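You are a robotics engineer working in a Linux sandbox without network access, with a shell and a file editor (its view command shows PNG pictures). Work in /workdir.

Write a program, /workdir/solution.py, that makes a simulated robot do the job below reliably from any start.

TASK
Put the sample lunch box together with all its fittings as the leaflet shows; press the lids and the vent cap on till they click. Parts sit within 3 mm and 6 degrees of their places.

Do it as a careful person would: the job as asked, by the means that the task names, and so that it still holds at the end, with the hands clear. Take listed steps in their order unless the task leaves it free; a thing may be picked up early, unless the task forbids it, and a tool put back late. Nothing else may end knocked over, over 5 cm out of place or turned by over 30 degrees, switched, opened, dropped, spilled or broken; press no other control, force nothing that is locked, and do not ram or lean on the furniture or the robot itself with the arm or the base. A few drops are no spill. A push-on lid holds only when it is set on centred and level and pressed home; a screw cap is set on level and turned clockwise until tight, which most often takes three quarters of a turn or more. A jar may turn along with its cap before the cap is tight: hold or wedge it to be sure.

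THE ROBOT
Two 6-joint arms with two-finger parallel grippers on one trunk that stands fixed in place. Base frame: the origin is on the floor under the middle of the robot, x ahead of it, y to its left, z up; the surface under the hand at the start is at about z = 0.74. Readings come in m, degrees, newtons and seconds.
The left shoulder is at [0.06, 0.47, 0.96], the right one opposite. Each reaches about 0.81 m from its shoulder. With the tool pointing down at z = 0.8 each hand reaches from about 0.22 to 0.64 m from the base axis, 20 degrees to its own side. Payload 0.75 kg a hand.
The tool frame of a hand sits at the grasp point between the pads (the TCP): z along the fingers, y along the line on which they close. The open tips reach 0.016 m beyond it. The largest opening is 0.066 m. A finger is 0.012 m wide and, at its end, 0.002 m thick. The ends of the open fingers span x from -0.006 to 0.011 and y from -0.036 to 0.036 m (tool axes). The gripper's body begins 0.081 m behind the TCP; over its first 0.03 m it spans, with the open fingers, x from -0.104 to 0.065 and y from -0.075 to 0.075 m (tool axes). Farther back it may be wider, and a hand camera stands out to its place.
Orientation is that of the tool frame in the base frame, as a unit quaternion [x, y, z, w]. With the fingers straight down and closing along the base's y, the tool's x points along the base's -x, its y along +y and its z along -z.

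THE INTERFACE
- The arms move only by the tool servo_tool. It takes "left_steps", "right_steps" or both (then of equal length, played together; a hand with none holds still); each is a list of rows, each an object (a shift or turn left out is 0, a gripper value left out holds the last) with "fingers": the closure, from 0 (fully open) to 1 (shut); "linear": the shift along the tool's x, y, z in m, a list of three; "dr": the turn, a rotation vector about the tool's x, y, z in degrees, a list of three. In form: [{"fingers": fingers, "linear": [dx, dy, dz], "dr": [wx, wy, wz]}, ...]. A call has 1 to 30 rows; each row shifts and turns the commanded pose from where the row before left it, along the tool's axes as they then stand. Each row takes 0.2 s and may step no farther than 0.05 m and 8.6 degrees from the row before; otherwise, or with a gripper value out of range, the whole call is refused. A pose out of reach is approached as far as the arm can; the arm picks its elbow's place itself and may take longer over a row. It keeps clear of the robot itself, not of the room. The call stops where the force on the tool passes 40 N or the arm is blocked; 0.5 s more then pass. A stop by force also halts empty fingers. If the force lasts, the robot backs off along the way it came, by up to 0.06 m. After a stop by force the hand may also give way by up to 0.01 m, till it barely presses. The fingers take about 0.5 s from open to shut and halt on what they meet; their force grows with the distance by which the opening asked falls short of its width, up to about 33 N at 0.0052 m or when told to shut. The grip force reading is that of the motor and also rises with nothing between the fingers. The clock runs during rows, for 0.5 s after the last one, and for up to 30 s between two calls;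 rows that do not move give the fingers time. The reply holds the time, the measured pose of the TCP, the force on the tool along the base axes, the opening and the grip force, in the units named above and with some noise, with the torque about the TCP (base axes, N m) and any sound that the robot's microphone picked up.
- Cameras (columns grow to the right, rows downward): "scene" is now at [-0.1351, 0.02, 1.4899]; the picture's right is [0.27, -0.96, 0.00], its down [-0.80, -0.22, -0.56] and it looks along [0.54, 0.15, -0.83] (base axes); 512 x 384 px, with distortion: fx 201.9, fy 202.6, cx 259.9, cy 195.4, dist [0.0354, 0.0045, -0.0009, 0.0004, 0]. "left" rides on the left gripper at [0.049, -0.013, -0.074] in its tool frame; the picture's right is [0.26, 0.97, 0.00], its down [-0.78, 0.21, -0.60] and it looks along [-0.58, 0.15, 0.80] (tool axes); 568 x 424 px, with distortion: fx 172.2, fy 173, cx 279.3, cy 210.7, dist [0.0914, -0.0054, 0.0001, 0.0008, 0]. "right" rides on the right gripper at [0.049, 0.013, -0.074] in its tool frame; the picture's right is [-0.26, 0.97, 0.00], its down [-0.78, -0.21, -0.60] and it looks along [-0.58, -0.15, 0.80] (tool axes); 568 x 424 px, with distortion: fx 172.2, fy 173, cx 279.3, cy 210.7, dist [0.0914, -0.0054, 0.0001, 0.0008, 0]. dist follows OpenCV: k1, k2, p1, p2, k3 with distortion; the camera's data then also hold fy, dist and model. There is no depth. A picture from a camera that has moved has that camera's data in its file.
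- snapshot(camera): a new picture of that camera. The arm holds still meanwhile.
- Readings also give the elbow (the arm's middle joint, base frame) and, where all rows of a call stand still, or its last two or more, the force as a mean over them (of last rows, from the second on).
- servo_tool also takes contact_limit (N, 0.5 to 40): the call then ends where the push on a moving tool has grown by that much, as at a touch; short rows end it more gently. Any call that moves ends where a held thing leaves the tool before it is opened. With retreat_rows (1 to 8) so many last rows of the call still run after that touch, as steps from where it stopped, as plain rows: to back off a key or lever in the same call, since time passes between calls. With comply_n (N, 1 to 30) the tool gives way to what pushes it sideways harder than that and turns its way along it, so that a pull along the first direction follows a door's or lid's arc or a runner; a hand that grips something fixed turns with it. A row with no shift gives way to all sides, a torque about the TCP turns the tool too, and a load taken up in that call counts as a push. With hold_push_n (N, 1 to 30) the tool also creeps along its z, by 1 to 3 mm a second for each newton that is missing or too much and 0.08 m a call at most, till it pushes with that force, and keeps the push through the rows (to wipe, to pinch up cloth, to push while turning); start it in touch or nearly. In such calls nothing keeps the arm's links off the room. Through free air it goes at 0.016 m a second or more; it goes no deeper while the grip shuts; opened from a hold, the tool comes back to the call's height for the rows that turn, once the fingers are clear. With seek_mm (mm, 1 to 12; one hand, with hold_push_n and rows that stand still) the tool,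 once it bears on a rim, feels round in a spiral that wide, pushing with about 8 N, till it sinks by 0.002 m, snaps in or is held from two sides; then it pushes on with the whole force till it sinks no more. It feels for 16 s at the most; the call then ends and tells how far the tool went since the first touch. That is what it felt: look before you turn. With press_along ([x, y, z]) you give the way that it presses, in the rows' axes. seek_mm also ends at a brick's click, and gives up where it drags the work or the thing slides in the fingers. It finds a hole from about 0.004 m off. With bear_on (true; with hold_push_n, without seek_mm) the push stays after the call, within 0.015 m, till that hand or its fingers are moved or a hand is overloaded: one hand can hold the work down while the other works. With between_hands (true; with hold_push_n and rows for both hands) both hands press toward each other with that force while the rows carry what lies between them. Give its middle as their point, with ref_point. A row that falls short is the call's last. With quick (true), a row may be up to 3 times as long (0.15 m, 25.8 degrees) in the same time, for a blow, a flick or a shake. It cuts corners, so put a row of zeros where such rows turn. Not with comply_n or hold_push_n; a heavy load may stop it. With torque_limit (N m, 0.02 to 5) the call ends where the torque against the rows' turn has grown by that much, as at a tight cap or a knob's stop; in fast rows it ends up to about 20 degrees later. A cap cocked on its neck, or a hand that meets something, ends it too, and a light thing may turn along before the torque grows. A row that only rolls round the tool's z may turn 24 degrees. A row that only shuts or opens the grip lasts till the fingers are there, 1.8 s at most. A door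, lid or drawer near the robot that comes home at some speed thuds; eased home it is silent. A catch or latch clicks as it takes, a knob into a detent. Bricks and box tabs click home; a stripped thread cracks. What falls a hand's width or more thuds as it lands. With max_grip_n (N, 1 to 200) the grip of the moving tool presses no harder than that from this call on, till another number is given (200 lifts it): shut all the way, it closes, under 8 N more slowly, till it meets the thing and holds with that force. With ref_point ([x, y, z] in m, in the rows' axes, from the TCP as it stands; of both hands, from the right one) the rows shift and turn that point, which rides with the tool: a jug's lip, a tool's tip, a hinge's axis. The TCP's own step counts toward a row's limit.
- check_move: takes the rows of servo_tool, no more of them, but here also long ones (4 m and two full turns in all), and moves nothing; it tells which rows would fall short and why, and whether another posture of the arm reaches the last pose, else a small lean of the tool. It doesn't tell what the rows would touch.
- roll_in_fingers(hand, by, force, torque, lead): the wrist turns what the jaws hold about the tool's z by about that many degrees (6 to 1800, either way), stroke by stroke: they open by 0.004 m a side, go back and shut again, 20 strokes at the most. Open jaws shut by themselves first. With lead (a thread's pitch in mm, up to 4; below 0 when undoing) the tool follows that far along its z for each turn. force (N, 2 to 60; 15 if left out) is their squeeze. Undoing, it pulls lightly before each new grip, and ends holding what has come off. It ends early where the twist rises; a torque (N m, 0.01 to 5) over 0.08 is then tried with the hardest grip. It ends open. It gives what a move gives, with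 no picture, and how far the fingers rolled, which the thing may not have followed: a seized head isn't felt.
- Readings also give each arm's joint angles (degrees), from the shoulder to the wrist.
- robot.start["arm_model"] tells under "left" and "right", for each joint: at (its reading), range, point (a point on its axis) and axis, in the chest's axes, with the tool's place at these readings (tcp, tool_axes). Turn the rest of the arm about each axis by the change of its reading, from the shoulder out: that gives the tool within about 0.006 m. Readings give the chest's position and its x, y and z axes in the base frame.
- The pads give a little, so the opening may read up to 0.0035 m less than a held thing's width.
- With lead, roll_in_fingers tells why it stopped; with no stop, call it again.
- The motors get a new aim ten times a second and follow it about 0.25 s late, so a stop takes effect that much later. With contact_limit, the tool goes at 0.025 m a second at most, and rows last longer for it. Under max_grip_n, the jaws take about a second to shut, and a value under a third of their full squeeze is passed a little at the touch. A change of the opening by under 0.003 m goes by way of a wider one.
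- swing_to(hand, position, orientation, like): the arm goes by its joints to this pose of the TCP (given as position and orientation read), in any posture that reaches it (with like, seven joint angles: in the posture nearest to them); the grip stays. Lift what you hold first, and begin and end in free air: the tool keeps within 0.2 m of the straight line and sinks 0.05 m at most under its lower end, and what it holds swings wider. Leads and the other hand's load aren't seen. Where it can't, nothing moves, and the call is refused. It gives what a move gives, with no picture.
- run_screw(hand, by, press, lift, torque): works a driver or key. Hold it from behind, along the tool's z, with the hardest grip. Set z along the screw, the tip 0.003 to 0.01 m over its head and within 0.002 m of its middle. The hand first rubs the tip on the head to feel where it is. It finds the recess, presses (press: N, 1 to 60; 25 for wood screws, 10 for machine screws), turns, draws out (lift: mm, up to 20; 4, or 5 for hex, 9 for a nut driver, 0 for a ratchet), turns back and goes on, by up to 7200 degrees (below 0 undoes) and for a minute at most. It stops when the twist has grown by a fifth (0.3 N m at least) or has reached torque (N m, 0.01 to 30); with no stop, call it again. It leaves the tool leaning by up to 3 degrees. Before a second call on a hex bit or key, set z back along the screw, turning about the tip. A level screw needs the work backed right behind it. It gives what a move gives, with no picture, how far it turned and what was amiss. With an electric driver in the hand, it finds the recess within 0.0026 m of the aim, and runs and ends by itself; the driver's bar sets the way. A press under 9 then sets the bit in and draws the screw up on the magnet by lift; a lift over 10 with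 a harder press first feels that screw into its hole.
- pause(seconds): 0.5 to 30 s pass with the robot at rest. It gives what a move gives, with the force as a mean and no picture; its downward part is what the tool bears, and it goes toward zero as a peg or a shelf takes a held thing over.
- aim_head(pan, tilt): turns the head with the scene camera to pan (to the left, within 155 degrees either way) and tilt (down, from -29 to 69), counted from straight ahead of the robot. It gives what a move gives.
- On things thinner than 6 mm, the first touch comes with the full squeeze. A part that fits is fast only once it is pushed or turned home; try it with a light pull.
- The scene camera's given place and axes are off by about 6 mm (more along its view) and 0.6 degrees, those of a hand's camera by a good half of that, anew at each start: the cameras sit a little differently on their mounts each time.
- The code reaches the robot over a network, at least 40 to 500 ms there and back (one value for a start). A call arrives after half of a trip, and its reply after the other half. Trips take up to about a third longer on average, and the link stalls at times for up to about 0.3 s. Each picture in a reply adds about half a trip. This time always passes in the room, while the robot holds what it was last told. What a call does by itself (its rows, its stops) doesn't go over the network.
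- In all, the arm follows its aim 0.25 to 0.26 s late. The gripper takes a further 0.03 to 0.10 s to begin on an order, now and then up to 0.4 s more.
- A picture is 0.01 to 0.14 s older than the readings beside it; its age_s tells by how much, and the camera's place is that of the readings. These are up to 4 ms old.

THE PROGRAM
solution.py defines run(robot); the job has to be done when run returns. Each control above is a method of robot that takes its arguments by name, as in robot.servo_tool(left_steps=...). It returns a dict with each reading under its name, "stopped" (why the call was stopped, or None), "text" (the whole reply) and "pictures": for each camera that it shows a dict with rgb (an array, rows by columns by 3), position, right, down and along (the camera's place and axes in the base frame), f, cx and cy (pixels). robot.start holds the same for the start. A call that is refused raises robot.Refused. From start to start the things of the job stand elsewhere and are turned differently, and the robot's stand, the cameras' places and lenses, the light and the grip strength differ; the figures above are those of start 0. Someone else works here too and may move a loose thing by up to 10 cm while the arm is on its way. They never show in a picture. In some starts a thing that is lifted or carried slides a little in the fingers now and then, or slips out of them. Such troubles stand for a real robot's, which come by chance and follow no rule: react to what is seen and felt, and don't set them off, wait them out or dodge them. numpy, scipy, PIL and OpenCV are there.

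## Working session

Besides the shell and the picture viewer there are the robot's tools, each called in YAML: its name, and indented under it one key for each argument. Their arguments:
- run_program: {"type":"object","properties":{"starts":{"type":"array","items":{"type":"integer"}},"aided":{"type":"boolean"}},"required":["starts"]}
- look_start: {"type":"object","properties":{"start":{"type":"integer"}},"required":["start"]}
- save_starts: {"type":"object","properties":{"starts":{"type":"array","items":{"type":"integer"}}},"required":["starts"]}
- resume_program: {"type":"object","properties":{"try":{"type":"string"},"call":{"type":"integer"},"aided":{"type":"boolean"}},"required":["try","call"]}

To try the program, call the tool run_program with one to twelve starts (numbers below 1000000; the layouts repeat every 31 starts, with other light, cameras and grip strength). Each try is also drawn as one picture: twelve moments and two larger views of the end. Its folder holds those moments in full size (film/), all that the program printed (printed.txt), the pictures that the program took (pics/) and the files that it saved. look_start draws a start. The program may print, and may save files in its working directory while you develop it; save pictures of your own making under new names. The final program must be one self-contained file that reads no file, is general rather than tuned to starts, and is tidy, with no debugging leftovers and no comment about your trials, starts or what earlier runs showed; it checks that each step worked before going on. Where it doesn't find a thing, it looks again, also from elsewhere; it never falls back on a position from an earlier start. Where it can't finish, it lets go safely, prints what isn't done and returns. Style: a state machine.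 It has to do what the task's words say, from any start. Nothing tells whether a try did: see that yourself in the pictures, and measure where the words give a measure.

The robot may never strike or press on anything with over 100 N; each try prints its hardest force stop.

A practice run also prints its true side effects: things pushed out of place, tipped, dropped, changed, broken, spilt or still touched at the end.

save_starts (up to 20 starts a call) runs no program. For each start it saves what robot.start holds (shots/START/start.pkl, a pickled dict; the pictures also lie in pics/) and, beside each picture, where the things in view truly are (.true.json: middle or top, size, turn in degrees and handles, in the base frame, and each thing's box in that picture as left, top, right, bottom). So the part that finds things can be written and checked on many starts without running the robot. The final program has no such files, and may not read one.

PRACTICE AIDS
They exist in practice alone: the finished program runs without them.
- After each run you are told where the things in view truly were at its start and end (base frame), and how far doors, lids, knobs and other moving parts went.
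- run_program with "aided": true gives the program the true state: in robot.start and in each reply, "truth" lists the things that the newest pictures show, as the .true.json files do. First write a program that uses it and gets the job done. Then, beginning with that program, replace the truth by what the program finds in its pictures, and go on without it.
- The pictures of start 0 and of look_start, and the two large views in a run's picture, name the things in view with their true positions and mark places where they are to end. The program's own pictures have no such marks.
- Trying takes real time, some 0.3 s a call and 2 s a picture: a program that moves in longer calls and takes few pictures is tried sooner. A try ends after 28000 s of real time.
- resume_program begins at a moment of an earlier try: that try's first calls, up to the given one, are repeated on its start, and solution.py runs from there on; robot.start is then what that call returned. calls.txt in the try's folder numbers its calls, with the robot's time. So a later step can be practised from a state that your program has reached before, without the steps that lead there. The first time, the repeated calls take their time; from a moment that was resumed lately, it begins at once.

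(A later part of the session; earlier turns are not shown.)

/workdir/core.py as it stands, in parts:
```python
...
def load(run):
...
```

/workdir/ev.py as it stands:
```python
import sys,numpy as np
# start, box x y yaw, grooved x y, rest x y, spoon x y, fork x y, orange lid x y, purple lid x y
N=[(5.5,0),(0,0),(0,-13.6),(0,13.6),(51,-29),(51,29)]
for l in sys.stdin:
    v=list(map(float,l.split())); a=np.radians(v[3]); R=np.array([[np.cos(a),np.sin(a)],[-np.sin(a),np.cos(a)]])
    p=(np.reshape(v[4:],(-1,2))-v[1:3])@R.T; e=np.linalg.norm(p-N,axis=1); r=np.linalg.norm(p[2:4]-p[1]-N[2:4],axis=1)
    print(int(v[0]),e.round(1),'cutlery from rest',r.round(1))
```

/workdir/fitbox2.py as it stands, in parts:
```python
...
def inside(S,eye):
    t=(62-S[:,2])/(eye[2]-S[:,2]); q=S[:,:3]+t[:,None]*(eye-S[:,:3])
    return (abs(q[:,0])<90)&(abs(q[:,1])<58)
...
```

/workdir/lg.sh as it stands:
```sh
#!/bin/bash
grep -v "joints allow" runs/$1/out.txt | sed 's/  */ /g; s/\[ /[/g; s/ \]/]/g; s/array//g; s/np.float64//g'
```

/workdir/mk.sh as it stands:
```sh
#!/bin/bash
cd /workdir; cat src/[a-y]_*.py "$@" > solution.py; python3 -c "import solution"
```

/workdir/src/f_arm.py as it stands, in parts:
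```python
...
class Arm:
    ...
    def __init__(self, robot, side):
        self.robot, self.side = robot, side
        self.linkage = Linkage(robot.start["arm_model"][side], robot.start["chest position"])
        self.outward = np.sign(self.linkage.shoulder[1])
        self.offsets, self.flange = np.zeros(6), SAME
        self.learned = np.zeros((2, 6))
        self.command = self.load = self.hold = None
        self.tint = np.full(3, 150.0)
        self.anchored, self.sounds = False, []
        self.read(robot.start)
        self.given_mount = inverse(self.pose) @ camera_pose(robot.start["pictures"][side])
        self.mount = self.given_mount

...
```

View /workdir/runs/037_start175/film.png

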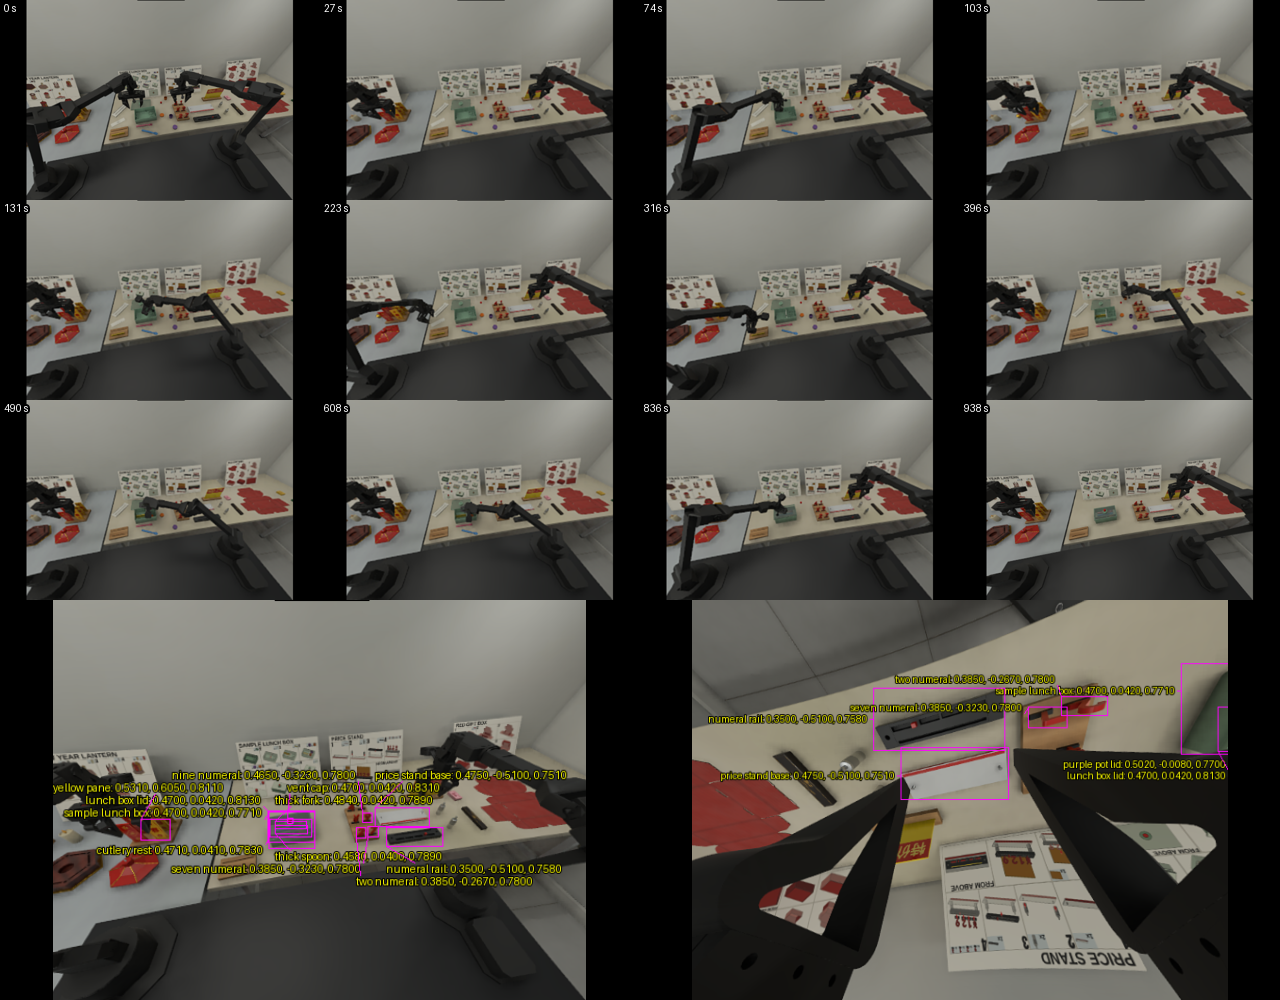

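run_program:
  starts: [179,180,181,182,183,184,185,186,187,188,189,190]

```text
start 179: the program ran to its end; ended at 1098 s after 553 calls; force stops 0; side effects: none; picture: runs/038_start179/film.png
truly, at the start (base frame, m): sample lunch box middle [0.51, 0.083, 0.771], turned -96.0 degrees; grooved divider middle [0.329, 0.264, 0.744], turned 91.0 degrees; short divider middle [0.393, 0.271, 0.762], turned -90.0 degrees; orange sauce pot middle [0.599, -0.145, 0.754], turned -119.0 degrees; purple sauce pot middle [0.508, -0.088, 0.754], turned -42.0 degrees; cutlery rest middle [0.637, 0.322, 0.744], turned 69.0 degrees; thick spoon middle [0.4, 0.109, 0.746], turned -89.0 degrees; thick fork middle [0.381, -0.176, 0.746], turned -93.0 degrees; orange pot lid middle [0.444, -0.173, 0.746], turned -105.0 degrees; purple pot lid middle [0.685, -0.155, 0.746], turned -147.0 degrees; lunch box lid middle [0.67, 0.06, 0.757], turned -90.0 degrees; vent cap middle [0.454, -0.058, 0.748], turned -8.0 degrees; two numeral middle [0.435, -0.267, 0.78], turned -90.0 degrees; seven numeral middle [0.435, -0.323, 0.78], turned -90.0 degrees; yuan sign middle [0.515, -0.267, 0.78], turned -90.0 degrees; nine numeral middle [0.515, -0.323, 0.78], turned -90.0 degrees
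truly, at the end (base frame, m): sample lunch box middle [0.511, 0.084, 0.771], turned -96.0 degrees; grooved divider middle [0.51, 0.079, 0.761], turned -6.0 degrees; cutlery rest middle [0.511, 0.084, 0.783], turned -96.0 degrees; thick spoon middle [0.498, 0.087, 0.789], turned -97.0 degrees; thick fork middle [0.523, 0.082, 0.789], turned -96.0 degrees; orange pot lid middle [0.476, 0.037, 0.77], turned 179.0 degrees; purple pot lid middle [0.534, 0.031, 0.77], turned -11.0 degrees; lunch box lid middle [0.511, 0.084, 0.813], turned -96.0 degrees; vent cap middle [0.511, 0.084, 0.83], turned -93.0 degrees; numeral rail middle [0.4, -0.51, 0.758], turned -90.0 degrees; seven numeral middle [0.435, -0.323, 0.78], turned -90.0 degrees; two numeral middle [0.435, -0.267, 0.78], turned -90.0 degrees; nine numeral middle [0.515, -0.323, 0.78], turned -90.0 degrees; price stand base middle [0.525, -0.51, 0.751], turned -90.0 degrees; divider holder middle [0.416, 0.272, 0.748], turned -90.0 degrees; lantern roof middle [0.455, 0.66, 0.775], turned -90.0 degrees
The lunch box is put together.

start 180: the program ran to its end; ended at 1357 s after 647 calls; force stops 0; side effects: none; picture: runs/038_start180/film.png
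truly, at the start (base frame, m): sample lunch box middle [0.48, 0.01, 0.771], turned -90.0 degrees; grooved divider middle [0.366, 0.198, 0.762], turned 78.0 degrees; short divider middle [0.325, 0.207, 0.762], turned -102.0 degrees; orange sauce pot middle [0.315, -0.117, 0.754], turned -17.0 degrees; purple sauce pot middle [0.355, -0.223, 0.754], turned -31.0 degrees; cutlery rest middle [0.55, 0.268, 0.744], turned 42.0 degrees; thick spoon middle [0.313, 0.015, 0.746], turned -103.0 degrees; thick fork middle [0.377, 0.005, 0.746], turned -96.0 degrees; orange pot lid middle [0.504, -0.152, 0.746], turned -31.0 degrees; purple pot lid middle [0.601, -0.163, 0.746], turned 49.0 degrees; lunch box lid middle [0.62, 0.01, 0.757], turned -90.0 degrees; vent cap middle [0.413, -0.209, 0.748], turned -137.0 degrees; divider holder middle [0.347, 0.202, 0.748], turned -102.0 degrees; two numeral middle [0.385, -0.317, 0.78], turned -90.0 degrees; yuan sign middle [0.465, -0.317, 0.78], turned -90.0 degrees; seven numeral middle [0.385, -0.373, 0.78], turned -90.0 degrees
truly, at the end (base frame, m): sample lunch box middle [0.482, -0.001, 0.771], turned -87.0 degrees; grooved divider middle [0.483, -0.006, 0.761], turned 2.0 degrees; orange sauce pot middle [0.456, -0.053, 0.758], turned 165.0 degrees; cutlery rest middle [0.482, -0.002, 0.783], turned -88.0 degrees; thick spoon middle [0.47, -0.002, 0.789], turned -87.0 degrees; thick fork middle [0.496, -0.001, 0.789], turned -88.0 degrees; orange pot lid middle [0.456, -0.053, 0.77], turned -69.0 degrees; purple pot lid middle [0.514, -0.051, 0.77], turned -21.0 degrees; lunch box lid middle [0.482, -0.001, 0.813], turned -87.0 degrees; vent cap middle [0.482, -0.001, 0.83], turned 36.0 degrees; seven numeral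 middle [0.385, -0.373, 0.78], turned -90.0 degrees; numeral rail middle [0.35, -0.56, 0.758], turned -90.0 degrees; two numeral middle [0.385, -0.317, 0.78], turned -90.0 degrees; nine numeral middle [0.465, -0.373, 0.78], turned -90.0 degrees; yellow pane middle [0.532, 0.555, 0.811], turned -90.0 degrees; lantern roof middle [0.405, 0.61, 0.775], turned -90.0 degrees
Setback: the short divider can't be set down as it is held.
Setback: the short divider is not in the fingers.
Setback: the box lid is not where it was.
Setback: the box lid is not where it was.
Setback: the box lid is not where it was.
Setback: the box lid is not where it was.
The lunch box is put together.

start 181: the program ran to its end; ended at 724 s after 409 calls; force stops 0; side effects: none; picture: runs/038_start181/film.png
truly, at the start (base frame, m): sample lunch box middle [0.415, 0.01, 0.771], turned -91.0 degrees; grooved divider middle [0.424, 0.231, 0.757], turned 72.0 degrees; short divider middle [0.272, 0.214, 0.762], turned -98.0 degrees; orange sauce pot middle [0.347, -0.216, 0.754], turned -137.0 degrees; purple sauce pot middle [0.506, -0.202, 0.754], turned 18.0 degrees; cutlery rest middle [0.564, 0.245, 0.744], turned 33.0 degrees; thick spoon middle [0.523, 0.138, 0.746], turned -4.0 degrees; thick fork middle [0.303, 0.001, 0.746], turned -91.0 degrees; orange pot lid middle [0.383, -0.132, 0.746], turned 105.0 degrees; purple pot lid middle [0.504, -0.141, 0.746], turned 177.0 degrees; lunch box lid middle [0.57, 0.01, 0.757], turned -90.0 degrees; vent cap middle [0.288, -0.172, 0.748], turned -7.0 degrees; two numeral middle [0.335, -0.317, 0.78], turned -90.0 degrees; divider holder middle [0.294, 0.211, 0.748], turned -98.0 degrees; yuan sign middle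 [0.415, -0.317, 0.78], turned -90.0 degrees; seven numeral middle [0.335, -0.373, 0.78], turned -90.0 degrees
truly, at the end (base frame, m): sample lunch box middle [0.416, 0.005, 0.771], turned -90.0 degrees; grooved divider middle [0.416, -0.001, 0.761], turned 0.0 degrees; orange sauce pot middle [0.387, -0.046, 0.758], turned -107.0 degrees; cutlery rest middle [0.416, 0.004, 0.783], turned -90.0 degrees; thick spoon middle [0.403, 0.004, 0.789], turned -90.0 degrees; thick fork middle [0.43, 0.004, 0.789], turned -90.0 degrees; orange pot lid middle [0.387, -0.046, 0.77], turned -166.0 degrees; purple pot lid middle [0.445, -0.046, 0.77], turned 77.0 degrees; lunch box lid middle [0.416, 0.005, 0.813], turned -90.0 degrees; vent cap middle [0.416, 0.005, 0.83], turned -77.0 degrees; seven numeral middle [0.335, -0.373, 0.78], turned -90.0 degrees; yellow pane middle [0.481, 0.555, 0.811], turned -90.0 degrees; nine numeral middle [0.415, -0.373, 0.78], turned -90.0 degrees; numeral rail middle [0.3, -0.56, 0.758], turned -90.0 degrees; two numeral middle [0.335, -0.317, 0.78], turned -90.0 degrees; yellow pane middle [0.523, 0.555, 0.811], turned -90.0 degrees
The lunch box is put together.

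start 182: the program ran to its end; ended at 948 s after 559 calls; force stops 0; side effects: none; picture: runs/038_start182/film.png
truly, at the start (base frame, m): sample lunch box middle [0.464, 0.05, 0.771], turned -90.0 degrees; grooved divider middle [0.482, 0.283, 0.744], turned -85.0 degrees; short divider middle [0.331, 0.267, 0.762], turned -96.0 degrees; orange sauce pot middle [0.28, -0.152, 0.754], turned -89.0 degrees; purple sauce pot middle [0.343, -0.081, 0.754], turned 166.0 degrees; cutlery rest middle [0.614, 0.299, 0.744], turned 128.0 degrees; thick spoon middle [0.309, 0.101, 0.746], turned -89.0 degrees; thick fork middle [0.366, 0.07, 0.746], turned -93.0 degrees; orange pot lid middle [0.429, -0.136, 0.746], turned -4.0 degrees; purple pot lid middle [0.531, -0.154, 0.746], turned 164.0 degrees; lunch box lid middle [0.621, 0.078, 0.757], turned -95.0 degrees; vent cap middle [0.521, -0.094, 0.748], turned 49.0 degrees; two numeral middle [0.385, -0.267, 0.78], turned -90.0 degrees; yuan sign middle [0.465, -0.267, 0.78], turned -90.0 degrees; seven numeral middle [0.385, -0.323, 0.78], turned -90.0 degrees; nine numeral middle [0.465, -0.323, 0.78], turned -90.0 degrees
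truly, at the end (base frame, m): sample lunch box middle [0.47, 0.05, 0.771], turned -86.0 degrees; grooved divider middle [0.471, 0.044, 0.761], turned 4.0 degrees; orange sauce pot middle [0.444, -0.003, 0.758], turned -83.0 degrees; cutlery rest middle [0.471, 0.049, 0.783], turned 94.0 degrees; thick spoon middle [0.458, 0.048, 0.789], turned -86.0 degrees; thick fork middle [0.485, 0.05, 0.789], turned -86.0 degrees; orange pot lid middle [0.444, -0.003, 0.77], turned -2.0 degrees; purple pot lid middle [0.502, 0.001, 0.77], turned 166.0 degrees; lunch box lid middle [0.47, 0.05, 0.813], turned -86.0 degrees; vent cap middle [0.47, 0.05, 0.83], turned 112.0 degrees; numeral rail middle [0.35, -0.51, 0.758], turned -90.0 degrees; seven numeral middle [0.385, -0.323, 0.78], turned -90.0 degrees; price stand base middle [0.475, -0.51, 0.751], turned -90.0 degrees; yellow pane middle [0.532, 0.605, 0.811], turned -90.0 degrees; nine numeral middle [0.465, -0.323, 0.78], turned -90.0 degrees; two numeral middle [0.385, -0.267, 0.78], turned -90.0 degrees
Setback: the purple pot is not where it was.
The lunch box is put together.

start 183: the program ran to its end; ended at 773 s after 444 calls; force stops 0; side effects: none; picture: runs/038_start183/film.png
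truly, at the start (base frame, m): sample lunch box middle [0.48, 0.01, 0.771], turned -90.0 degrees; grooved divider middle [0.426, 0.286, 0.744], turned -37.0 degrees; short divider middle [0.321, 0.186, 0.762], turned -89.0 degrees; orange sauce pot middle [0.37, -0.186, 0.754], turned 0.0 degrees; purple sauce pot middle [0.493, -0.197, 0.754], turned 157.0 degrees; cutlery rest middle [0.608, 0.214, 0.744], turned 31.0 degrees; thick spoon middle [0.309, -0.014, 0.746], turned -89.0 degrees; thick fork middle [0.377, 0.026, 0.746], turned -80.0 degrees; orange pot lid middle [0.295, -0.155, 0.746], turned 130.0 degrees; purple pot lid middle [0.583, -0.177, 0.746], turned -29.0 degrees; lunch box lid middle [0.62, 0.01, 0.757], turned -90.0 degrees; vent cap middle [0.469, -0.138, 0.748], turned 172.0 degrees; divider holder middle [0.343, 0.187, 0.748], turned -89.0 degrees; two numeral middle [0.385, -0.317, 0.78], turned -90.0 degrees; yuan sign middle [0.465, -0.317, 0.78], turned -90.0 degrees; seven numeral middle [0.385, -0.373, 0.78], turned -90.0 degrees
truly, at the end (base frame, m): sample lunch box middle [0.476, 0.01, 0.771], turned -88.0 degrees; grooved divider middle [0.476, 0.004, 0.761], turned 2.0 degrees; orange sauce pot middle [0.449, -0.042, 0.758], turned -7.0 degrees; cutlery rest middle [0.476, 0.01, 0.783], turned -88.0 degrees; thick spoon middle [0.462, 0.01, 0.789], turned -88.0 degrees; thick fork middle [0.489, 0.011, 0.789], turned -88.0 degrees; orange pot lid middle [0.449, -0.042, 0.77], turned 13.0 degrees; purple pot lid middle [0.508, -0.04, 0.77], turned -47.0 degrees; lunch box lid middle [0.476, 0.01, 0.813], turned -88.0 degrees; vent cap middle [0.476, 0.01, 0.83], turned -117.0 degrees; seven numeral middle [0.385,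 -0.373, 0.78], turned -90.0 degrees; numeral rail middle [0.35, -0.56, 0.758], turned -90.0 degrees; nine numeral middle [0.465, -0.373, 0.78], turned -90.0 degrees; two numeral middle [0.385, -0.317, 0.78], turned -90.0 degrees; yellow pane middle [0.531, 0.555, 0.811], turned -90.0 degrees; lantern roof middle [0.405, 0.61, 0.775], turned -90.0 degrees
The lunch box is put together.

start 184: the program ran to its end; ended at 892 s after 536 calls; force stops 0; side effects: none; picture: runs/038_start184/film.png
truly, at the start (base frame, m): sample lunch box middle [0.48, 0.06, 0.771], turned -90.0 degrees; grooved divider middle [0.275, 0.259, 0.744], turned 95.0 degrees; short divider middle [0.347, 0.257, 0.762], turned -91.0 degrees; orange sauce pot middle [0.32, -0.146, 0.754], turned -167.0 degrees; purple sauce pot middle [0.572, -0.152, 0.754], turned 6.0 degrees; cutlery rest middle [0.551, 0.277, 0.744], turned -140.0 degrees; thick spoon middle [0.311, 0.017, 0.746], turned -104.0 degrees; thick fork middle [0.377, 0.072, 0.746], turned -89.0 degrees; orange pot lid middle [0.532, -0.082, 0.746], turned -72.0 degrees; purple pot lid middle [0.392, -0.105, 0.746], turned -124.0 degrees; lunch box lid middle [0.62, 0.06, 0.757], turned -90.0 degrees; vent cap middle [0.629, -0.099, 0.748], turned 175.0 degrees; two numeral middle [0.385, -0.267, 0.78], turned -90.0 degrees; seven numeral middle [0.385, -0.323, 0.78], turned -90.0 degrees; yuan sign middle [0.465, -0.267, 0.78], turned -90.0 degrees; nine numeral middle [0.465, -0.323, 0.78], turned -90.0 degrees
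truly, at the end (base frame, m): sample lunch box middle [0.478, 0.058, 0.771], turned -90.0 degrees; grooved divider middle [0.479, 0.052, 0.761], turned -1.0 degrees; cutlery rest middle [0.478, 0.058, 0.783], turned 90.0 degrees; thick spoon middle [0.463, 0.058, 0.789], turned -91.0 degrees; thick fork middle [0.492, 0.059, 0.789], turned -91.0 degrees; orange pot lid middle [0.449, 0.007, 0.77], turned -122.0 degrees; purple pot lid middle [0.508, 0.006, 0.77], turned -115.0 degrees; lunch box lid middle [0.478, 0.058, 0.813], turned -91.0 degrees; vent cap middle [0.478, 0.058, 0.83], turned -156.0 degrees; numeral rail middle [0.35, -0.51, 0.758], turned -90.0 degrees; seven numeral middle [0.385, -0.323, 0.78], turned -90.0 degrees; price stand base middle [0.475, -0.51, 0.751], turned -90.0 degrees; nine numeral middle [0.465, -0.323, 0.78], turned -90.0 degrees; yellow pane middle [0.532, 0.605, 0.811], turned -90.0 degrees; two numeral middle [0.385, -0.267, 0.78], turned -90.0 degrees; lantern roof middle [0.405, 0.66, 0.775], turned -90.0 degrees
Setback: the purple pot is not where it was.
The lunch box is put together.

start 185: the program ran to its end; ended at 820 s after 472 calls; force stops 0; side effects: none; picture: runs/038_start185/film.png
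truly, at the start (base frame, m): sample lunch box middle [0.43, 0.06, 0.771], turned -90.0 degrees; grooved divider middle [0.323, 0.227, 0.762], turned 86.0 degrees; short divider middle [0.281, 0.23, 0.762], turned -94.0 degrees; orange sauce pot middle [0.432, -0.1, 0.754], turned -78.0 degrees; purple sauce pot middle [0.288, -0.153, 0.754], turned 21.0 degrees; cutlery rest middle [0.489, 0.273, 0.744], turned 160.0 degrees; thick spoon middle [0.262, 0.031, 0.746], turned -86.0 degrees; thick fork middle [0.324, 0.004, 0.746], turned -77.0 degrees; orange pot lid middle [0.531, -0.172, 0.746], turned 151.0 degrees; purple pot lid middle [0.455, -0.172, 0.746], turned -178.0 degrees; lunch box lid middle [0.588, -0.02, 0.757], turned -94.0 degrees; vent cap middle [0.375, -0.182, 0.748], turned -85.0 degrees; two numeral middle [0.335, -0.267, 0.78], turned -90.0 degrees; yuan sign middle [0.415, -0.267, 0.78], turned -90.0 degrees; seven numeral middle [0.335, -0.323, 0.78], turned -90.0 degrees; nine numeral middle [0.415, -0.323, 0.78], turned -90.0 degrees
truly, at the end (base frame, m): sample lunch box middle [0.424, 0.056, 0.771], turned -89.0 degrees; grooved divider middle [0.424, 0.05, 0.761], turned 1.0 degrees; cutlery rest middle [0.423, 0.056, 0.783], turned -89.0 degrees; thick spoon middle [0.409, 0.056, 0.789], turned -88.0 degrees; thick fork middle [0.436, 0.056, 0.789], turned -89.0 degrees; orange pot lid middle [0.395, 0.005, 0.77], turned 122.0 degrees; purple pot lid middle [0.453, 0.005, 0.77], turned -147.0 degrees; lunch box lid middle [0.424, 0.056, 0.813], turned -89.0 degrees; vent cap middle [0.424, 0.056, 0.83], turned 35.0 degrees; numeral rail middle [0.3, -0.51, 0.758], turned -90.0 degrees; seven numeral middle [0.335, -0.323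, 0.78], turned -90.0 degrees; yellow pane middle [0.482, 0.605, 0.811], turned -90.0 degrees; price stand base middle [0.425, -0.51, 0.751], turned -90.0 degrees; nine numeral middle [0.415, -0.323, 0.78], turned -90.0 degrees; yellow pane middle [0.523, 0.605, 0.811], turned -90.0 degrees; two numeral middle [0.335, -0.267, 0.78], turned -90.0 degrees
Setback: the divider's ribs are not to be seen.
The lunch box is put together.

start 186: the program ran to its end; ended at 1044 s after 629 calls; force stops 0; side effects: none; picture: runs/038_start186/film.png
truly, at the start (base frame, m): sample lunch box middle [0.48, 0.01, 0.771], turned -90.0 degrees; grooved divider middle [0.363, 0.112, 0.745], turned -169.0 degrees; short divider middle [0.37, 0.205, 0.762], turned -72.0 degrees; orange sauce pot middle [0.347, -0.156, 0.754], turned 173.0 degrees; purple sauce pot middle [0.566, -0.194, 0.754], turned 156.0 degrees; cutlery rest middle [0.593, 0.224, 0.744], turned 9.0 degrees; thick spoon middle [0.303, -0.044, 0.746], turned -94.0 degrees; thick fork middle [0.366, 0.025, 0.746], turned -93.0 degrees; orange pot lid middle [0.411, -0.24, 0.746], turned 75.0 degrees; purple pot lid middle [0.42, -0.149, 0.746], turned 71.0 degrees; lunch box lid middle [0.62, 0.01, 0.757], turned -90.0 degrees; vent cap middle [0.509, -0.168, 0.748], turned -142.0 degrees; two numeral middle [0.385, -0.317, 0.78], turned -90.0 degrees; yuan sign middle [0.465, -0.317, 0.78], turned -90.0 degrees; seven numeral middle [0.385, -0.373, 0.78], turned -90.0 degrees; divider holder middle [0.391, 0.212, 0.748], turned -72.0 degrees
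truly, at the end (base frame, m): sample lunch box middle [0.484, 0.008, 0.771], turned -89.0 degrees; grooved divider middle [0.483, 0.002, 0.761], turned 1.0 degrees; orange sauce pot middle [0.456, -0.043, 0.758], turned -22.0 degrees; cutlery rest middle [0.483, 0.008, 0.783], turned -89.0 degrees; thick spoon middle [0.471, 0.007, 0.789], turned -89.0 degrees; thick fork middle [0.496, 0.01, 0.789], turned -88.0 degrees; orange pot lid middle [0.456, -0.043, 0.77], turned -114.0 degrees; purple pot lid middle [0.514, -0.043, 0.77], turned 83.0 degrees; lunch box lid middle [0.484, 0.008, 0.813], turned -88.0 degrees; vent cap middle [0.484, 0.008, 0.83], turned -31.0 degrees; seven numeral middle [0.385, -0.373, 0.78], turned -90.0 degrees; numeral rail middle [0.35, -0.56, 0.758], turned -90.0 degrees; nine numeral middle [0.465, -0.373, 0.78], turned -90.0 degrees; two numeral middle [0.385, -0.317, 0.78], turned -90.0 degrees; yellow pane middle [0.531, 0.555, 0.811], turned -90.0 degrees; lantern roof middle [0.405, 0.61, 0.775], turned -90.0 degrees
Setback: the left arm was halted (stopped in row 8 (left hand): the held thing left the tool; the commanded pose is now the measured one).
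The lunch box is put together.

start 187: the program ran to its end; ended at 1033 s after 566 calls; force stops 0; side effects: none; picture: runs/038_start187/film.png
truly, at the start (base frame, m): sample lunch box middle [0.48, 0.11, 0.771], turned -90.0 degrees; grooved divider middle [0.444, 0.305, 0.744], turned 45.0 degrees; short divider middle [0.308, 0.286, 0.762], turned -90.0 degrees; orange sauce pot middle [0.371, -0.021, 0.754], turned 108.0 degrees; purple sauce pot middle [0.319, -0.165, 0.754], turned 63.0 degrees; cutlery rest middle [0.612, 0.315, 0.744], turned 127.0 degrees; thick spoon middle [0.335, 0.124, 0.746], turned 90.0 degrees; thick fork middle [0.572, -0.125, 0.746], turned 25.0 degrees; orange pot lid middle [0.407, -0.09, 0.746], turned -29.0 degrees; purple pot lid middle [0.538, -0.032, 0.746], turned 105.0 degrees; lunch box lid middle [0.62, 0.11, 0.757], turned -90.0 degrees; vent cap middle [0.462, -0.026, 0.748], turned -77.0 degrees; divider holder middle [0.33, 0.286, 0.748], turned -90.0 degrees; two numeral middle [0.385, -0.217, 0.78], turned -90.0 degrees; yuan sign middle [0.465, -0.217, 0.78], turned -90.0 degrees; seven numeral middle [0.385, -0.273, 0.78], turned -90.0 degrees
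truly, at the end (base frame, m): sample lunch box middle [0.48, 0.112, 0.771], turned -90.0 degrees; grooved divider middle [0.481, 0.106, 0.761], turned 0.0 degrees; cutlery rest middle [0.48, 0.113, 0.783], turned 90.0 degrees; thick spoon middle [0.466, 0.113, 0.789], turned -90.0 degrees; thick fork middle [0.494, 0.113, 0.789], turned -90.0 degrees; orange pot lid middle [0.452, 0.061, 0.77], turned -97.0 degrees; purple pot lid middle [0.509, 0.061, 0.77], turned 136.0 degrees; lunch box lid middle [0.48, 0.112, 0.813], turned -90.0 degrees; vent cap middle [0.48, 0.112, 0.83], turned -118.0 degrees; numeral rail middle [0.35, -0.46, 0.758], turned -90.0 degrees; price stand base middle [0.475, -0.46, 0.751], turned -90.0 degrees; seven numeral middle [0.385, -0.273, 0.78], turned -90.0 degrees; divider holder middle [0.329, 0.286, 0.748], turned -90.0 degrees; nine numeral middle [0.465, -0.273, 0.78], turned -90.0 degrees; yellow pane middle [0.531, 0.655, 0.811], turned -90.0 degrees; two numeral middle [0.385, -0.217, 0.78], turned -90.0 degrees
The lunch box is put together.

start 188: the program ran to its end; ended at 817 s after 443 calls; force stops 0; side effects: none; picture: runs/038_start188/film.png
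truly, at the start (base frame, m): sample lunch box middle [0.472, -0.015, 0.771], turned -86.0 degrees; grooved divider middle [0.283, 0.183, 0.744], turned -91.0 degrees; short divider middle [0.348, 0.204, 0.762], turned -97.0 degrees; orange sauce pot middle [0.315, -0.155, 0.754], turned 72.0 degrees; purple sauce pot middle [0.614, -0.158, 0.754], turned 45.0 degrees; cutlery rest middle [0.482, 0.251, 0.744], turned -97.0 degrees; thick spoon middle [0.432, -0.175, 0.746], turned -152.0 degrees; thick fork middle [0.374, 0.011, 0.746], turned -90.0 degrees; orange pot lid middle [0.315, 0.071, 0.746], turned 30.0 degrees; purple pot lid middle [0.291, -0.237, 0.746], turned 159.0 degrees; lunch box lid middle [0.62, 0.01, 0.757], turned -90.0 degrees; vent cap middle [0.32, -0.098, 0.748], turned 103.0 degrees; divider holder middle [0.37, 0.201, 0.748], turned -97.0 degrees; two numeral middle [0.385, -0.317, 0.78], turned -90.0 degrees; seven numeral middle [0.385, -0.373, 0.78], turned -90.0 degrees; yuan sign middle [0.465, -0.317, 0.78], turned -90.0 degrees
truly, at the end (base frame, m): sample lunch box middle [0.472, -0.015, 0.771], turned -86.0 degrees; grooved divider middle [0.473, -0.021, 0.761], turned 4.0 degrees; orange sauce pot middle [0.447, -0.068, 0.758], turned -110.0 degrees; cutlery rest middle [0.472, -0.014, 0.783], turned -86.0 degrees; thick spoon middle [0.459, -0.015, 0.789], turned -86.0 degrees; thick fork middle [0.486, -0.013, 0.789], turned -86.0 degrees; orange pot lid middle [0.447, -0.068, 0.77], turned -35.0 degrees; purple pot lid middle [0.505, -0.063, 0.77], turned -29.0 degrees; lunch box lid middle [0.472, -0.015, 0.813], turned -86.0 degrees; vent cap middle [0.472, -0.015, 0.83], turned 107.0 degrees; seven numeral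 middle [0.385, -0.373, 0.78], turned -90.0 degrees; numeral rail middle [0.35, -0.56, 0.758], turned -90.0 degrees; yellow pane middle [0.531, 0.555, 0.811], turned -90.0 degrees; nine numeral middle [0.465, -0.373, 0.78], turned -90.0 degrees; two numeral middle [0.385, -0.317, 0.78], turned -90.0 degrees; lantern roof middle [0.405, 0.61, 0.775], turned -90.0 degrees
The lunch box is put together.

start 189: the program ran to its end; ended at 1122 s after 554 calls; force stops 0; side effects: none; picture: runs/038_start189/film.png
truly, at the start (base frame, m): sample lunch box middle [0.43, 0.06, 0.771], turned -90.0 degrees; grooved divider middle [0.388, 0.222, 0.744], turned 171.0 degrees; short divider middle [0.256, 0.275, 0.762], turned -89.0 degrees; orange sauce pot middle [0.349, -0.088, 0.754], turned -151.0 degrees; purple sauce pot middle [0.425, -0.086, 0.754], turned 115.0 degrees; cutlery rest middle [0.565, 0.29, 0.744], turned 95.0 degrees; thick spoon middle [0.406, -0.171, 0.746], turned -13.0 degrees; thick fork middle [0.304, 0.073, 0.746], turned -109.0 degrees; orange pot lid middle [0.268, -0.192, 0.746], turned 141.0 degrees; purple pot lid middle [0.542, -0.082, 0.746], turned -23.0 degrees; lunch box lid middle [0.57, 0.06, 0.757], turned -90.0 degrees; vent cap middle [0.572, -0.149, 0.748], turned -131.0 degrees; two numeral middle [0.335, -0.267, 0.78], turned -90.0 degrees; yuan sign middle [0.415, -0.267, 0.78], turned -90.0 degrees; divider holder middle [0.278, 0.275, 0.748], turned -89.0 degrees; seven numeral middle [0.335, -0.323, 0.78], turned -90.0 degrees
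truly, at the end (base frame, m): sample lunch box middle [0.418, 0.085, 0.771], turned -91.0 degrees; grooved divider middle [0.417, 0.08, 0.761], turned -1.0 degrees; orange sauce pot middle [0.388, 0.034, 0.758], turned 137.0 degrees; cutlery rest middle [0.418, 0.085, 0.783], turned -91.0 degrees; thick spoon middle [0.404, 0.084, 0.789], turned -91.0 degrees; thick fork middle [0.432, 0.084, 0.789], turned -91.0 degrees; orange pot lid middle [0.388, 0.034, 0.77], turned -102.0 degrees; purple pot lid middle [0.445, 0.033, 0.77], turned -44.0 degrees; lunch box lid middle [0.418, 0.085, 0.813], turned -91.0 degrees; vent cap middle [0.418, 0.085, 0.83], turned -53.0 degrees; numeral rail middle [0.3, -0.51, 0.758], turned -90.0 degrees; seven numeral middle [0.335, -0.323, 0.78], turned -90.0 degrees; yellow pane middle [0.482, 0.605, 0.811], turned -90.0 degrees; price stand base middle [0.425, -0.51, 0.751], turned -90.0 degrees; nine numeral middle [0.415, -0.323, 0.78], turned -90.0 degrees; yellow pane middle [0.523, 0.605, 0.811], turned -90.0 degrees
Setback: the box is not where it was.
Setback: the orange pot lid can't be set down as it is held.
The lunch box is put together.

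start 190: the program ran to its end; ended at 1475 s after 688 calls; force stops 0; side effects: none; picture: runs/038_start190/film.png
truly, at the start (base frame, m): sample lunch box middle [0.521, 0.064, 0.771], turned -95.0 degrees; grooved divider middle [0.368, 0.284, 0.748], turned -89.0 degrees; short divider middle [0.434, 0.253, 0.762], turned -61.0 degrees; orange sauce pot middle [0.418, -0.079, 0.754], turned -70.0 degrees; purple sauce pot middle [0.348, -0.076, 0.754], turned -2.0 degrees; cutlery rest middle [0.637, 0.321, 0.744], turned -64.0 degrees; thick spoon middle [0.363, 0.072, 0.746], turned -81.0 degrees; thick fork middle [0.417, 0.038, 0.746], turned -93.0 degrees; orange pot lid middle [0.598, -0.124, 0.746], turned -133.0 degrees; purple pot lid middle [0.419, -0.193, 0.746], turned 80.0 degrees; lunch box lid middle [0.67, 0.06, 0.757], turned -90.0 degrees; vent cap middle [0.485, -0.086, 0.748], turned 18.0 degrees; divider holder middle [0.453, 0.263, 0.748], turned -61.0 degrees; two numeral middle [0.435, -0.267, 0.78], turned -90.0 degrees; seven numeral middle [0.435, -0.323, 0.78], turned -90.0 degrees; yuan sign middle [0.515, -0.267, 0.78], turned -90.0 degrees
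truly, at the end (base frame, m): sample lunch box middle [0.519, 0.066, 0.771], turned -93.0 degrees; grooved divider middle [0.519, 0.06, 0.761], turned -3.0 degrees; orange sauce pot middle [0.487, 0.017, 0.758], turned 179.0 degrees; cutlery rest middle [0.519, 0.066, 0.783], turned -93.0 degrees; thick spoon middle [0.506, 0.066, 0.789], turned -93.0 degrees; thick fork middle [0.531, 0.065, 0.789], turned -93.0 degrees; orange pot lid middle [0.487, 0.017, 0.77], turned -9.0 degrees; purple pot lid middle [0.546, 0.012, 0.77], turned 137.0 degrees; lunch box lid middle [0.519, 0.066, 0.813], turned -93.0 degrees; vent cap middle [0.519, 0.066, 0.83], turned 85.0 degrees; numeral rail middle [0.4, -0.51, 0.758], turned -90.0 degrees; seven numeral middle [0.435, -0.323, 0.78], turned -90.0 degrees; two numeral middle [0.435, -0.267, 0.78], turned -90.0 degrees; price stand base middle [0.525, -0.51, 0.751], turned -90.0 degrees; nine numeral middle [0.515, -0.323, 0.78], turned -90.0 degrees; lantern roof middle [0.455, 0.66, 0.775], turned -90.0 degrees
Setback: the hands can't meet at the grooved divider.
The lunch box is put together.
```

```bash
cd /workdir; grep -h "RESULT vent cap True" runs/0*/out.txt | sed 's/.*tries [0-9]* //' | awk -F'[][]' '{n=split($2,a," "); print a[n], $4}' | sort | uniq -c; ls runs/037_start176 runs/037_start176/pics | head -20
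```

```text
     87 90. 82. 98.
runs/037_start176:
calls.txt
film
film.png
pics
printed.txt
solution.py

runs/037_start176/pics:
000_left.json
000_left.png
000_right.json
000_right.png
000_scene.json
000_scene.png
006_right.json
006_right.png
009_right.json
009_right.png
013_right.json
```

```bash
cd /workdir && python3 ev.py <<'E'
179 511 84 -96 510 79 511 84 498 87 523 82 476 37 534 31
180 482 -1 -87.4 483 -6 482 -2 470 -2 496 -1 456 -53 514 -51
181 416 5 -90 416 -1 416 4 403 4 430 4 387 -46 445 -46
182 470 50 -86 471 44 471 49 458 48 485 50 444 -3 502 1
183 476 10 -88 476 4 476 10 462 10 489 11 449 -42 508 -40
184 478 58 -90.5 479 52 478 58 463 58 492 59 449 7 508 6
185 424 56 -89 424 50 423 56 409 56 436 56 395 5 453 5
186 484 8 -88.7 483 2 483 8 471 7 496 10 456 -43 514 -43
187 480 112 -90 481 106 480 113 466 113 494 113 452 61 509 61
188 472 -15 -86 473 -21 472 -14 459 -15 486 -13 447 -68 505 -63
189 418 85 -91 417 80 418 85 404 84 432 84 388 34 445 33
190 519 66 -93 519 60 519 66 506 66 531 65 487 17 546 12
E
tail -22 runs/037_start175/calls.txt; ./lg.sh 034_start144 | tail -32 | cut -c1-160; cat rs.py
```

```text
179 [0.6 0.  1.7 1.6 1.1 0.9] cutlery from rest [1.7 1.6]
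180 [0.9 1.  1.6 0.7 0.7 0.8] cutlery from rest [1.7 0.6]
181 [0.5 1.  1.2 1.1 0.  0. ] cutlery from rest [0.6 0.4]
182 [0.8 1.4 1.9 1.7 0.6 0.5] cutlery from rest [0.6 0.4]
183 [0.5 0.  0.6 0.8 0.2 1.2] cutlery from rest [0.6 0.8]
184 [1.2 0.  1.4 1.2 0.5 1.6] cutlery from rest [1.4 1.2]
185 [0.5 1.  1.4 1.6 1.  1. ] cutlery from rest [0.5 0.6]
186 [1.2 1.  0.9 2.3 0.7 0.7] cutlery from rest [1.7 1.8]
187 [1.1 1.  1.1 1.1 1.  0. ] cutlery from rest [0.4 0.4]
188 [0.8 1.  1.1 1.1 0.4 1. ] cutlery from rest [0.6 0.4]
189 [1.  0.  1.3 0.9 0.5 1.2] cutlery from rest [1.3 0.9]
190 [0.6 0.  0.9 1.6 0.6 1.7] cutlery from rest [0.9 1.6]
452 895.7 s servo_tool
453 902.5 s servo_tool
454 903.7 s servo_tool
455 904.2 s snapshot
456 907.2 s servo_tool
457 908.7 s servo_tool
458 909.1 s snapshot
459 911.5 s servo_tool
460 913.4 s servo_tool
461 915.8 s servo_tool
462 916.9 s servo_tool
463 919.2 s servo_tool
464 920.5 s servo_tool
465 922.8 s servo_tool
466 924.1 s servo_tool
467 925.3 s servo_tool
468 926.6 s servo_tool
469 929.1 s servo_tool
470 930.5 s servo_tool
471 930.9 s snapshot
472 937.1 s servo_tool
473 938.3 s servo_tool
793 grip 30.00 -> 30.00 0.20
795 line dz -18 miss [-1.9 -2.2 -2.7] w 30.0
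797 grip 0.00 -> 18.60 33.10
799 line dz 70 miss [0.7 0.8 1.9] w 18.6
799 fit#101 vent cap tight 0.75 28 d [-0.5 -0.4 -0.2 0. -0.1 -0.] err [-1.3 0.5 0.4] tilt 0
799 fit#101 vent cap loose 0.77 29 d [-1. -0.6 0.1 -0.5 0.8 -0.] err [-1.8 0.2 0.7] tilt 0
799 BRING
803 fit#102 vent cap tight 0.63 27 d [-0.2 -0.5 -0.2 -0. 0. -0.] err [-2. 0.7 -1.] tilt 1
803 fit#102 vent cap loose 0.70 27 d [-0.6 -1.3 0.3 -2.2 1.1 0.] err [-2.4 -0.1 -0.5] tilt 1
803 fit#102 box lid 0.91 248 d [-1.2 0.6 0.4 -0.3 0.1 -0.2] err [-2.7 0.6 0.3] tilt 0
806 line dz -50 miss [0.8 -0.7 0.7] w 18.6
806 LOWER
808 line dz -2 miss [0.3 -0. 0.5] w 18.6
808 fit#103 vent cap tight 0.79 27 d [-0.3 -0.6 -0.1 0.1 -0. -0.] err [-1.6 1.1 -0.8] tilt 1
808 fit#103 vent cap loose 0.88 27 d [-0.8 -1.4 0.4 -1.5 0.8 0.] err [-2.1 0.3 -0.3] tilt 1
808 fit#103 box lid 0.81 219 d [0.6 -0.5 0.5 -0. 0. 0.1] err [-2.1 0.2 0.7] tilt 0
810 line dz -8 miss [-0.2 -0.5 -0.2] w 18.6
812 line dz -12 miss [0.5 0.4 2.2] w 18.6
812 PRESS
814 TEXT heard: snap
815 push 15 [-0.4 -0.5 -1.] 1
815 RELEASE
817 grip 30.00 -> 30.60 0.20
820 line dz 70 miss [-0.3 0.1 0.1] w 30.6
820 CHECK
821 grip 66.00 -> 65.40 0.10
821 fit#104 box lid 0.92 230 d [-0.8 0.4 -0.4 -0.2 0.1 -0.1] err [-2.9 0.5 0.3] tilt 0
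821 fit#104 vent cap 0.88 37 d [0.3 0.1 -0.1 -0. 0. 0.] err [-2.6 0.7 -0.4] tilt 0
821 RESULT vent cap True tries 1 [0. 0. 90.] 89.00 0 [82. 98.]
821 CHOOSE
821 FINISH
827 cpu 111.50
# rs.py run time [extra files]: builds solution.py to resume at the last state entered before that time
import sys,pickle,base64,os
D=pickle.load(open(f'runs/{sys.argv[1]}/log.pkl','rb')); s=[s for s in D['snaps'] if s[1]<=float(sys.argv[2])+.5 and s[2]!='recover'][-1]
open('exp/resume.py','w').write('RESUME=%r\n'%base64.b64encode(pickle.dumps((D['start'],s))))
os.system('./mk.sh exp/common.py exp/log.py exp/resume.py '+' '.join(sys.argv[3:])); print('call',*s[:3])
```

```bash
cd /workdir && cat > inside.py <<'E'
# inside.py run_start:x,y ... : the last picture in which the short divider shows well in the box
import sys,glob,json,cv2,numpy as np
ims=[]
for a in sys.argv[1:]:
    r,xy=a.split(':'); c=np.r_[np.array(xy.split(','),float)/1000,.775]; C=[]
    u,v=np.meshgrid(np.linspace(.125,-.125,340),np.linspace(.095,-.095,258)); P=c+np.stack([v,u,0*u],-1)
    for f in sorted(glob.glob(f'runs/{r}/pics/*t.json'),key=lambda f:int(f.split('/')[-1].split('_')[0])):
        j=json.load(open(f)); q=(P-j['position'])@np.array([j['right'],j['down'],j['along']]).T
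        if q[...,2].min()<.01: continue
        x=q[...,:2]/q[...,2:]; r2=(x**2).sum(-1,keepdims=True); d=j.get('dist',[0,0]); x=x*(1+d[0]*r2+d[1]*r2**2)*j.get('f',j.get('fx'))+(j['cx'],j['cy'])
        im=cv2.remap(cv2.imread(f[:-4]+'png'),x.astype(np.float32),None,cv2.INTER_CUBIC); h=cv2.cvtColor(im,cv2.COLOR_BGR2HSV)[80:180,40:180]
        n=((abs(h[...,0].astype(int)-24)<7)&(h[...,1]>110)&(h[...,2]>40)).sum()
        w=((h[...,1]<40)&(h[...,2]>130)).mean()
        if n>350 and w<.15: C.append((f,im))
    f,im=C[-1]; cv2.putText(im,r[-3:]+' '+f.split('/')[-1][:-5],(3,14),0,.5,(0,255,0)); ims.append(im)
while len(ims)%4: ims.append(ims[0]*0)
cv2.imwrite('v/a.png',np.vstack([np.hstack(ims[i:i+4]) for i in range(0,len(ims),4)]))
E
python3 inside.py 038_start179:511,84 038_start180:482,-1 038_start181:416,5 038_start182:470,50 038_start183:476,10 038_start184:478,58 038_start185:424,56 038_start186:484,8 038_start187:480,112 038_start188:472,-15 038_start189:418,85 038_start190:519,66
cat > solution.py <<'E'
def run(robot):
    print([l for l in robot.start["text"].split("\n") if not l.startswith(("left", "right", "chest", "head"))])
E
```

```text
(no output)
```

View /workdir/v/a.png

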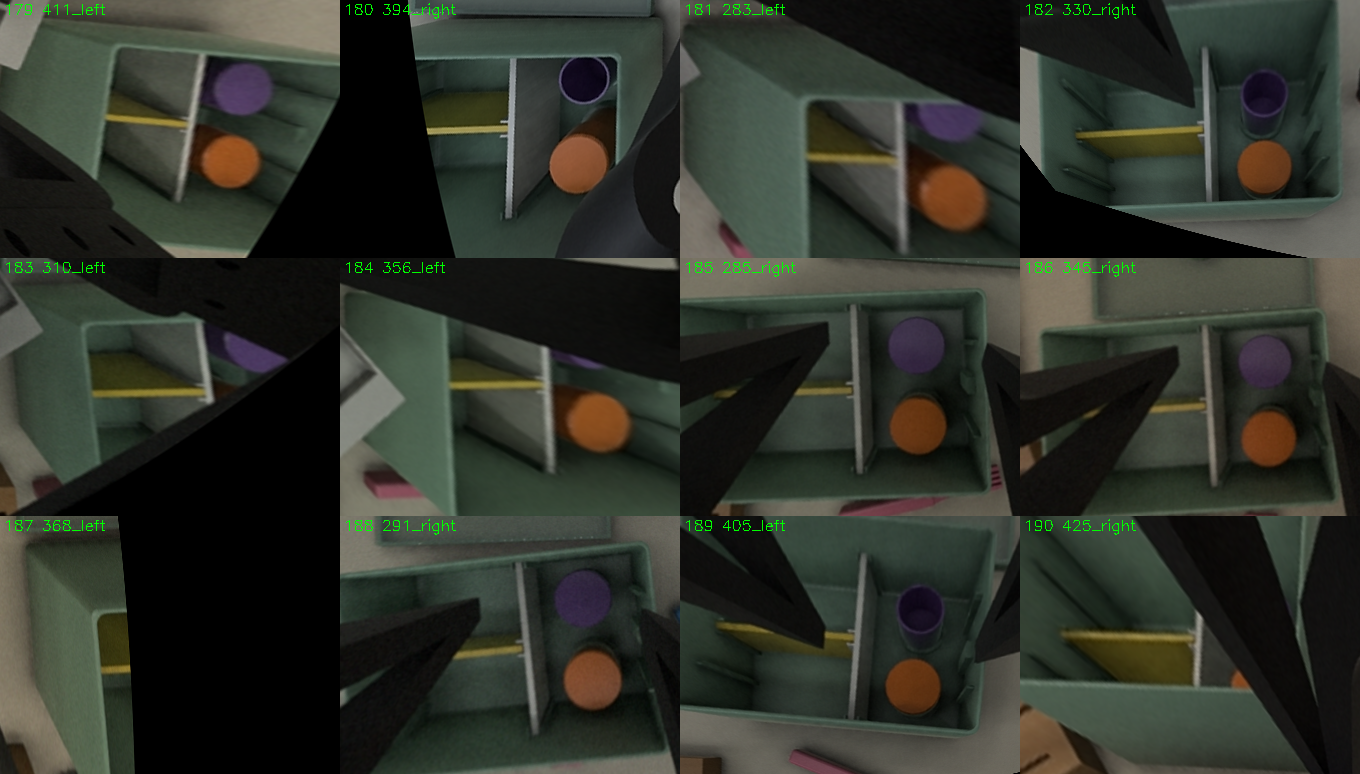

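resume_program:
  try: "037_start175"
  call: 465

```text
start 175: the program ran to its end; ended at 923 s after 0 calls; force stops 0; side effects: lunch lid is still touched; lunch vent is still touched; picture: runs/039_start175/film.png
truly, at the start (base frame, m): sample lunch box middle [0.468, 0.041, 0.771], turned -87.0 degrees; grooved divider middle [0.449, 0.29, 0.744], turned 116.0 degrees; short divider middle [0.313, 0.263, 0.762], turned -87.0 degrees; orange sauce pot middle [0.671, -0.188, 0.754], turned 66.0 degrees; purple sauce pot middle [0.421, -0.19, 0.754], turned 48.0 degrees; cutlery rest middle [0.596, 0.284, 0.744], turned -37.0 degrees; thick spoon middle [0.301, 0.019, 0.746], turned -114.0 degrees; thick fork middle [0.373, 0.06, 0.746], turned -90.0 degrees; orange pot lid middle [0.456, -0.11, 0.746], turned 57.0 degrees; purple pot lid middle [0.31, -0.199, 0.746], turned 23.0 degrees; lunch box lid middle [0.631, 0.082, 0.757], turned -95.0 degrees; vent cap middle [0.621, -0.128, 0.748], turned -31.0 degrees; two numeral middle [0.385, -0.267, 0.78], turned -90.0 degrees; seven numeral middle [0.385, -0.323, 0.78], turned -90.0 degrees; yuan sign middle [0.465, -0.267, 0.78], turned -90.0 degrees; nine numeral middle [0.465, -0.323, 0.78], turned -90.0 degrees
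truly, at the end (base frame, m): sample lunch box middle [0.47, 0.042, 0.771], turned -88.0 degrees; grooved divider middle [0.471, 0.036, 0.761], turned 2.0 degrees; short divider middle [0.468, 0.085, 0.761], turned 93.0 degrees; purple sauce pot middle [0.502, -0.008, 0.758], turned 110.0 degrees; cutlery rest middle [0.471, 0.041, 0.783], turned -88.0 degrees; thick spoon middle [0.457, 0.04, 0.789], turned -87.0 degrees; thick fork middle [0.484, 0.042, 0.789], turned -87.0 degrees; orange pot lid middle [0.443, -0.01, 0.77], turned 39.0 degrees; purple pot lid middle [0.502, -0.008, 0.77], turned 155.0 degrees; lunch box lid middle [0.47, 0.042, 0.813], turned -87.0 degrees; vent cap middle [0.47, 0.041, 0.83], turned 32.0 degrees; divider holder middle [0.335, 0.264, 0.748], turned -87.0 degrees; yuan sign middle [0.465, -0.267, 0.78], turned -90.0 degrees; four numeral middle [0.545, -0.267, 0.78], turned -90.0 degrees; two numeral middle [0.385, -0.267, 0.78], turned -90.0 degrees; yellow pane middle [0.531, 0.605, 0.811], turned -90.0 degrees
['time: 922.8', 'heard: snap']
```

```bash
cd /workdir && ./mk.sh exp/common.py exp/log.py
```

```text
(no output)
```

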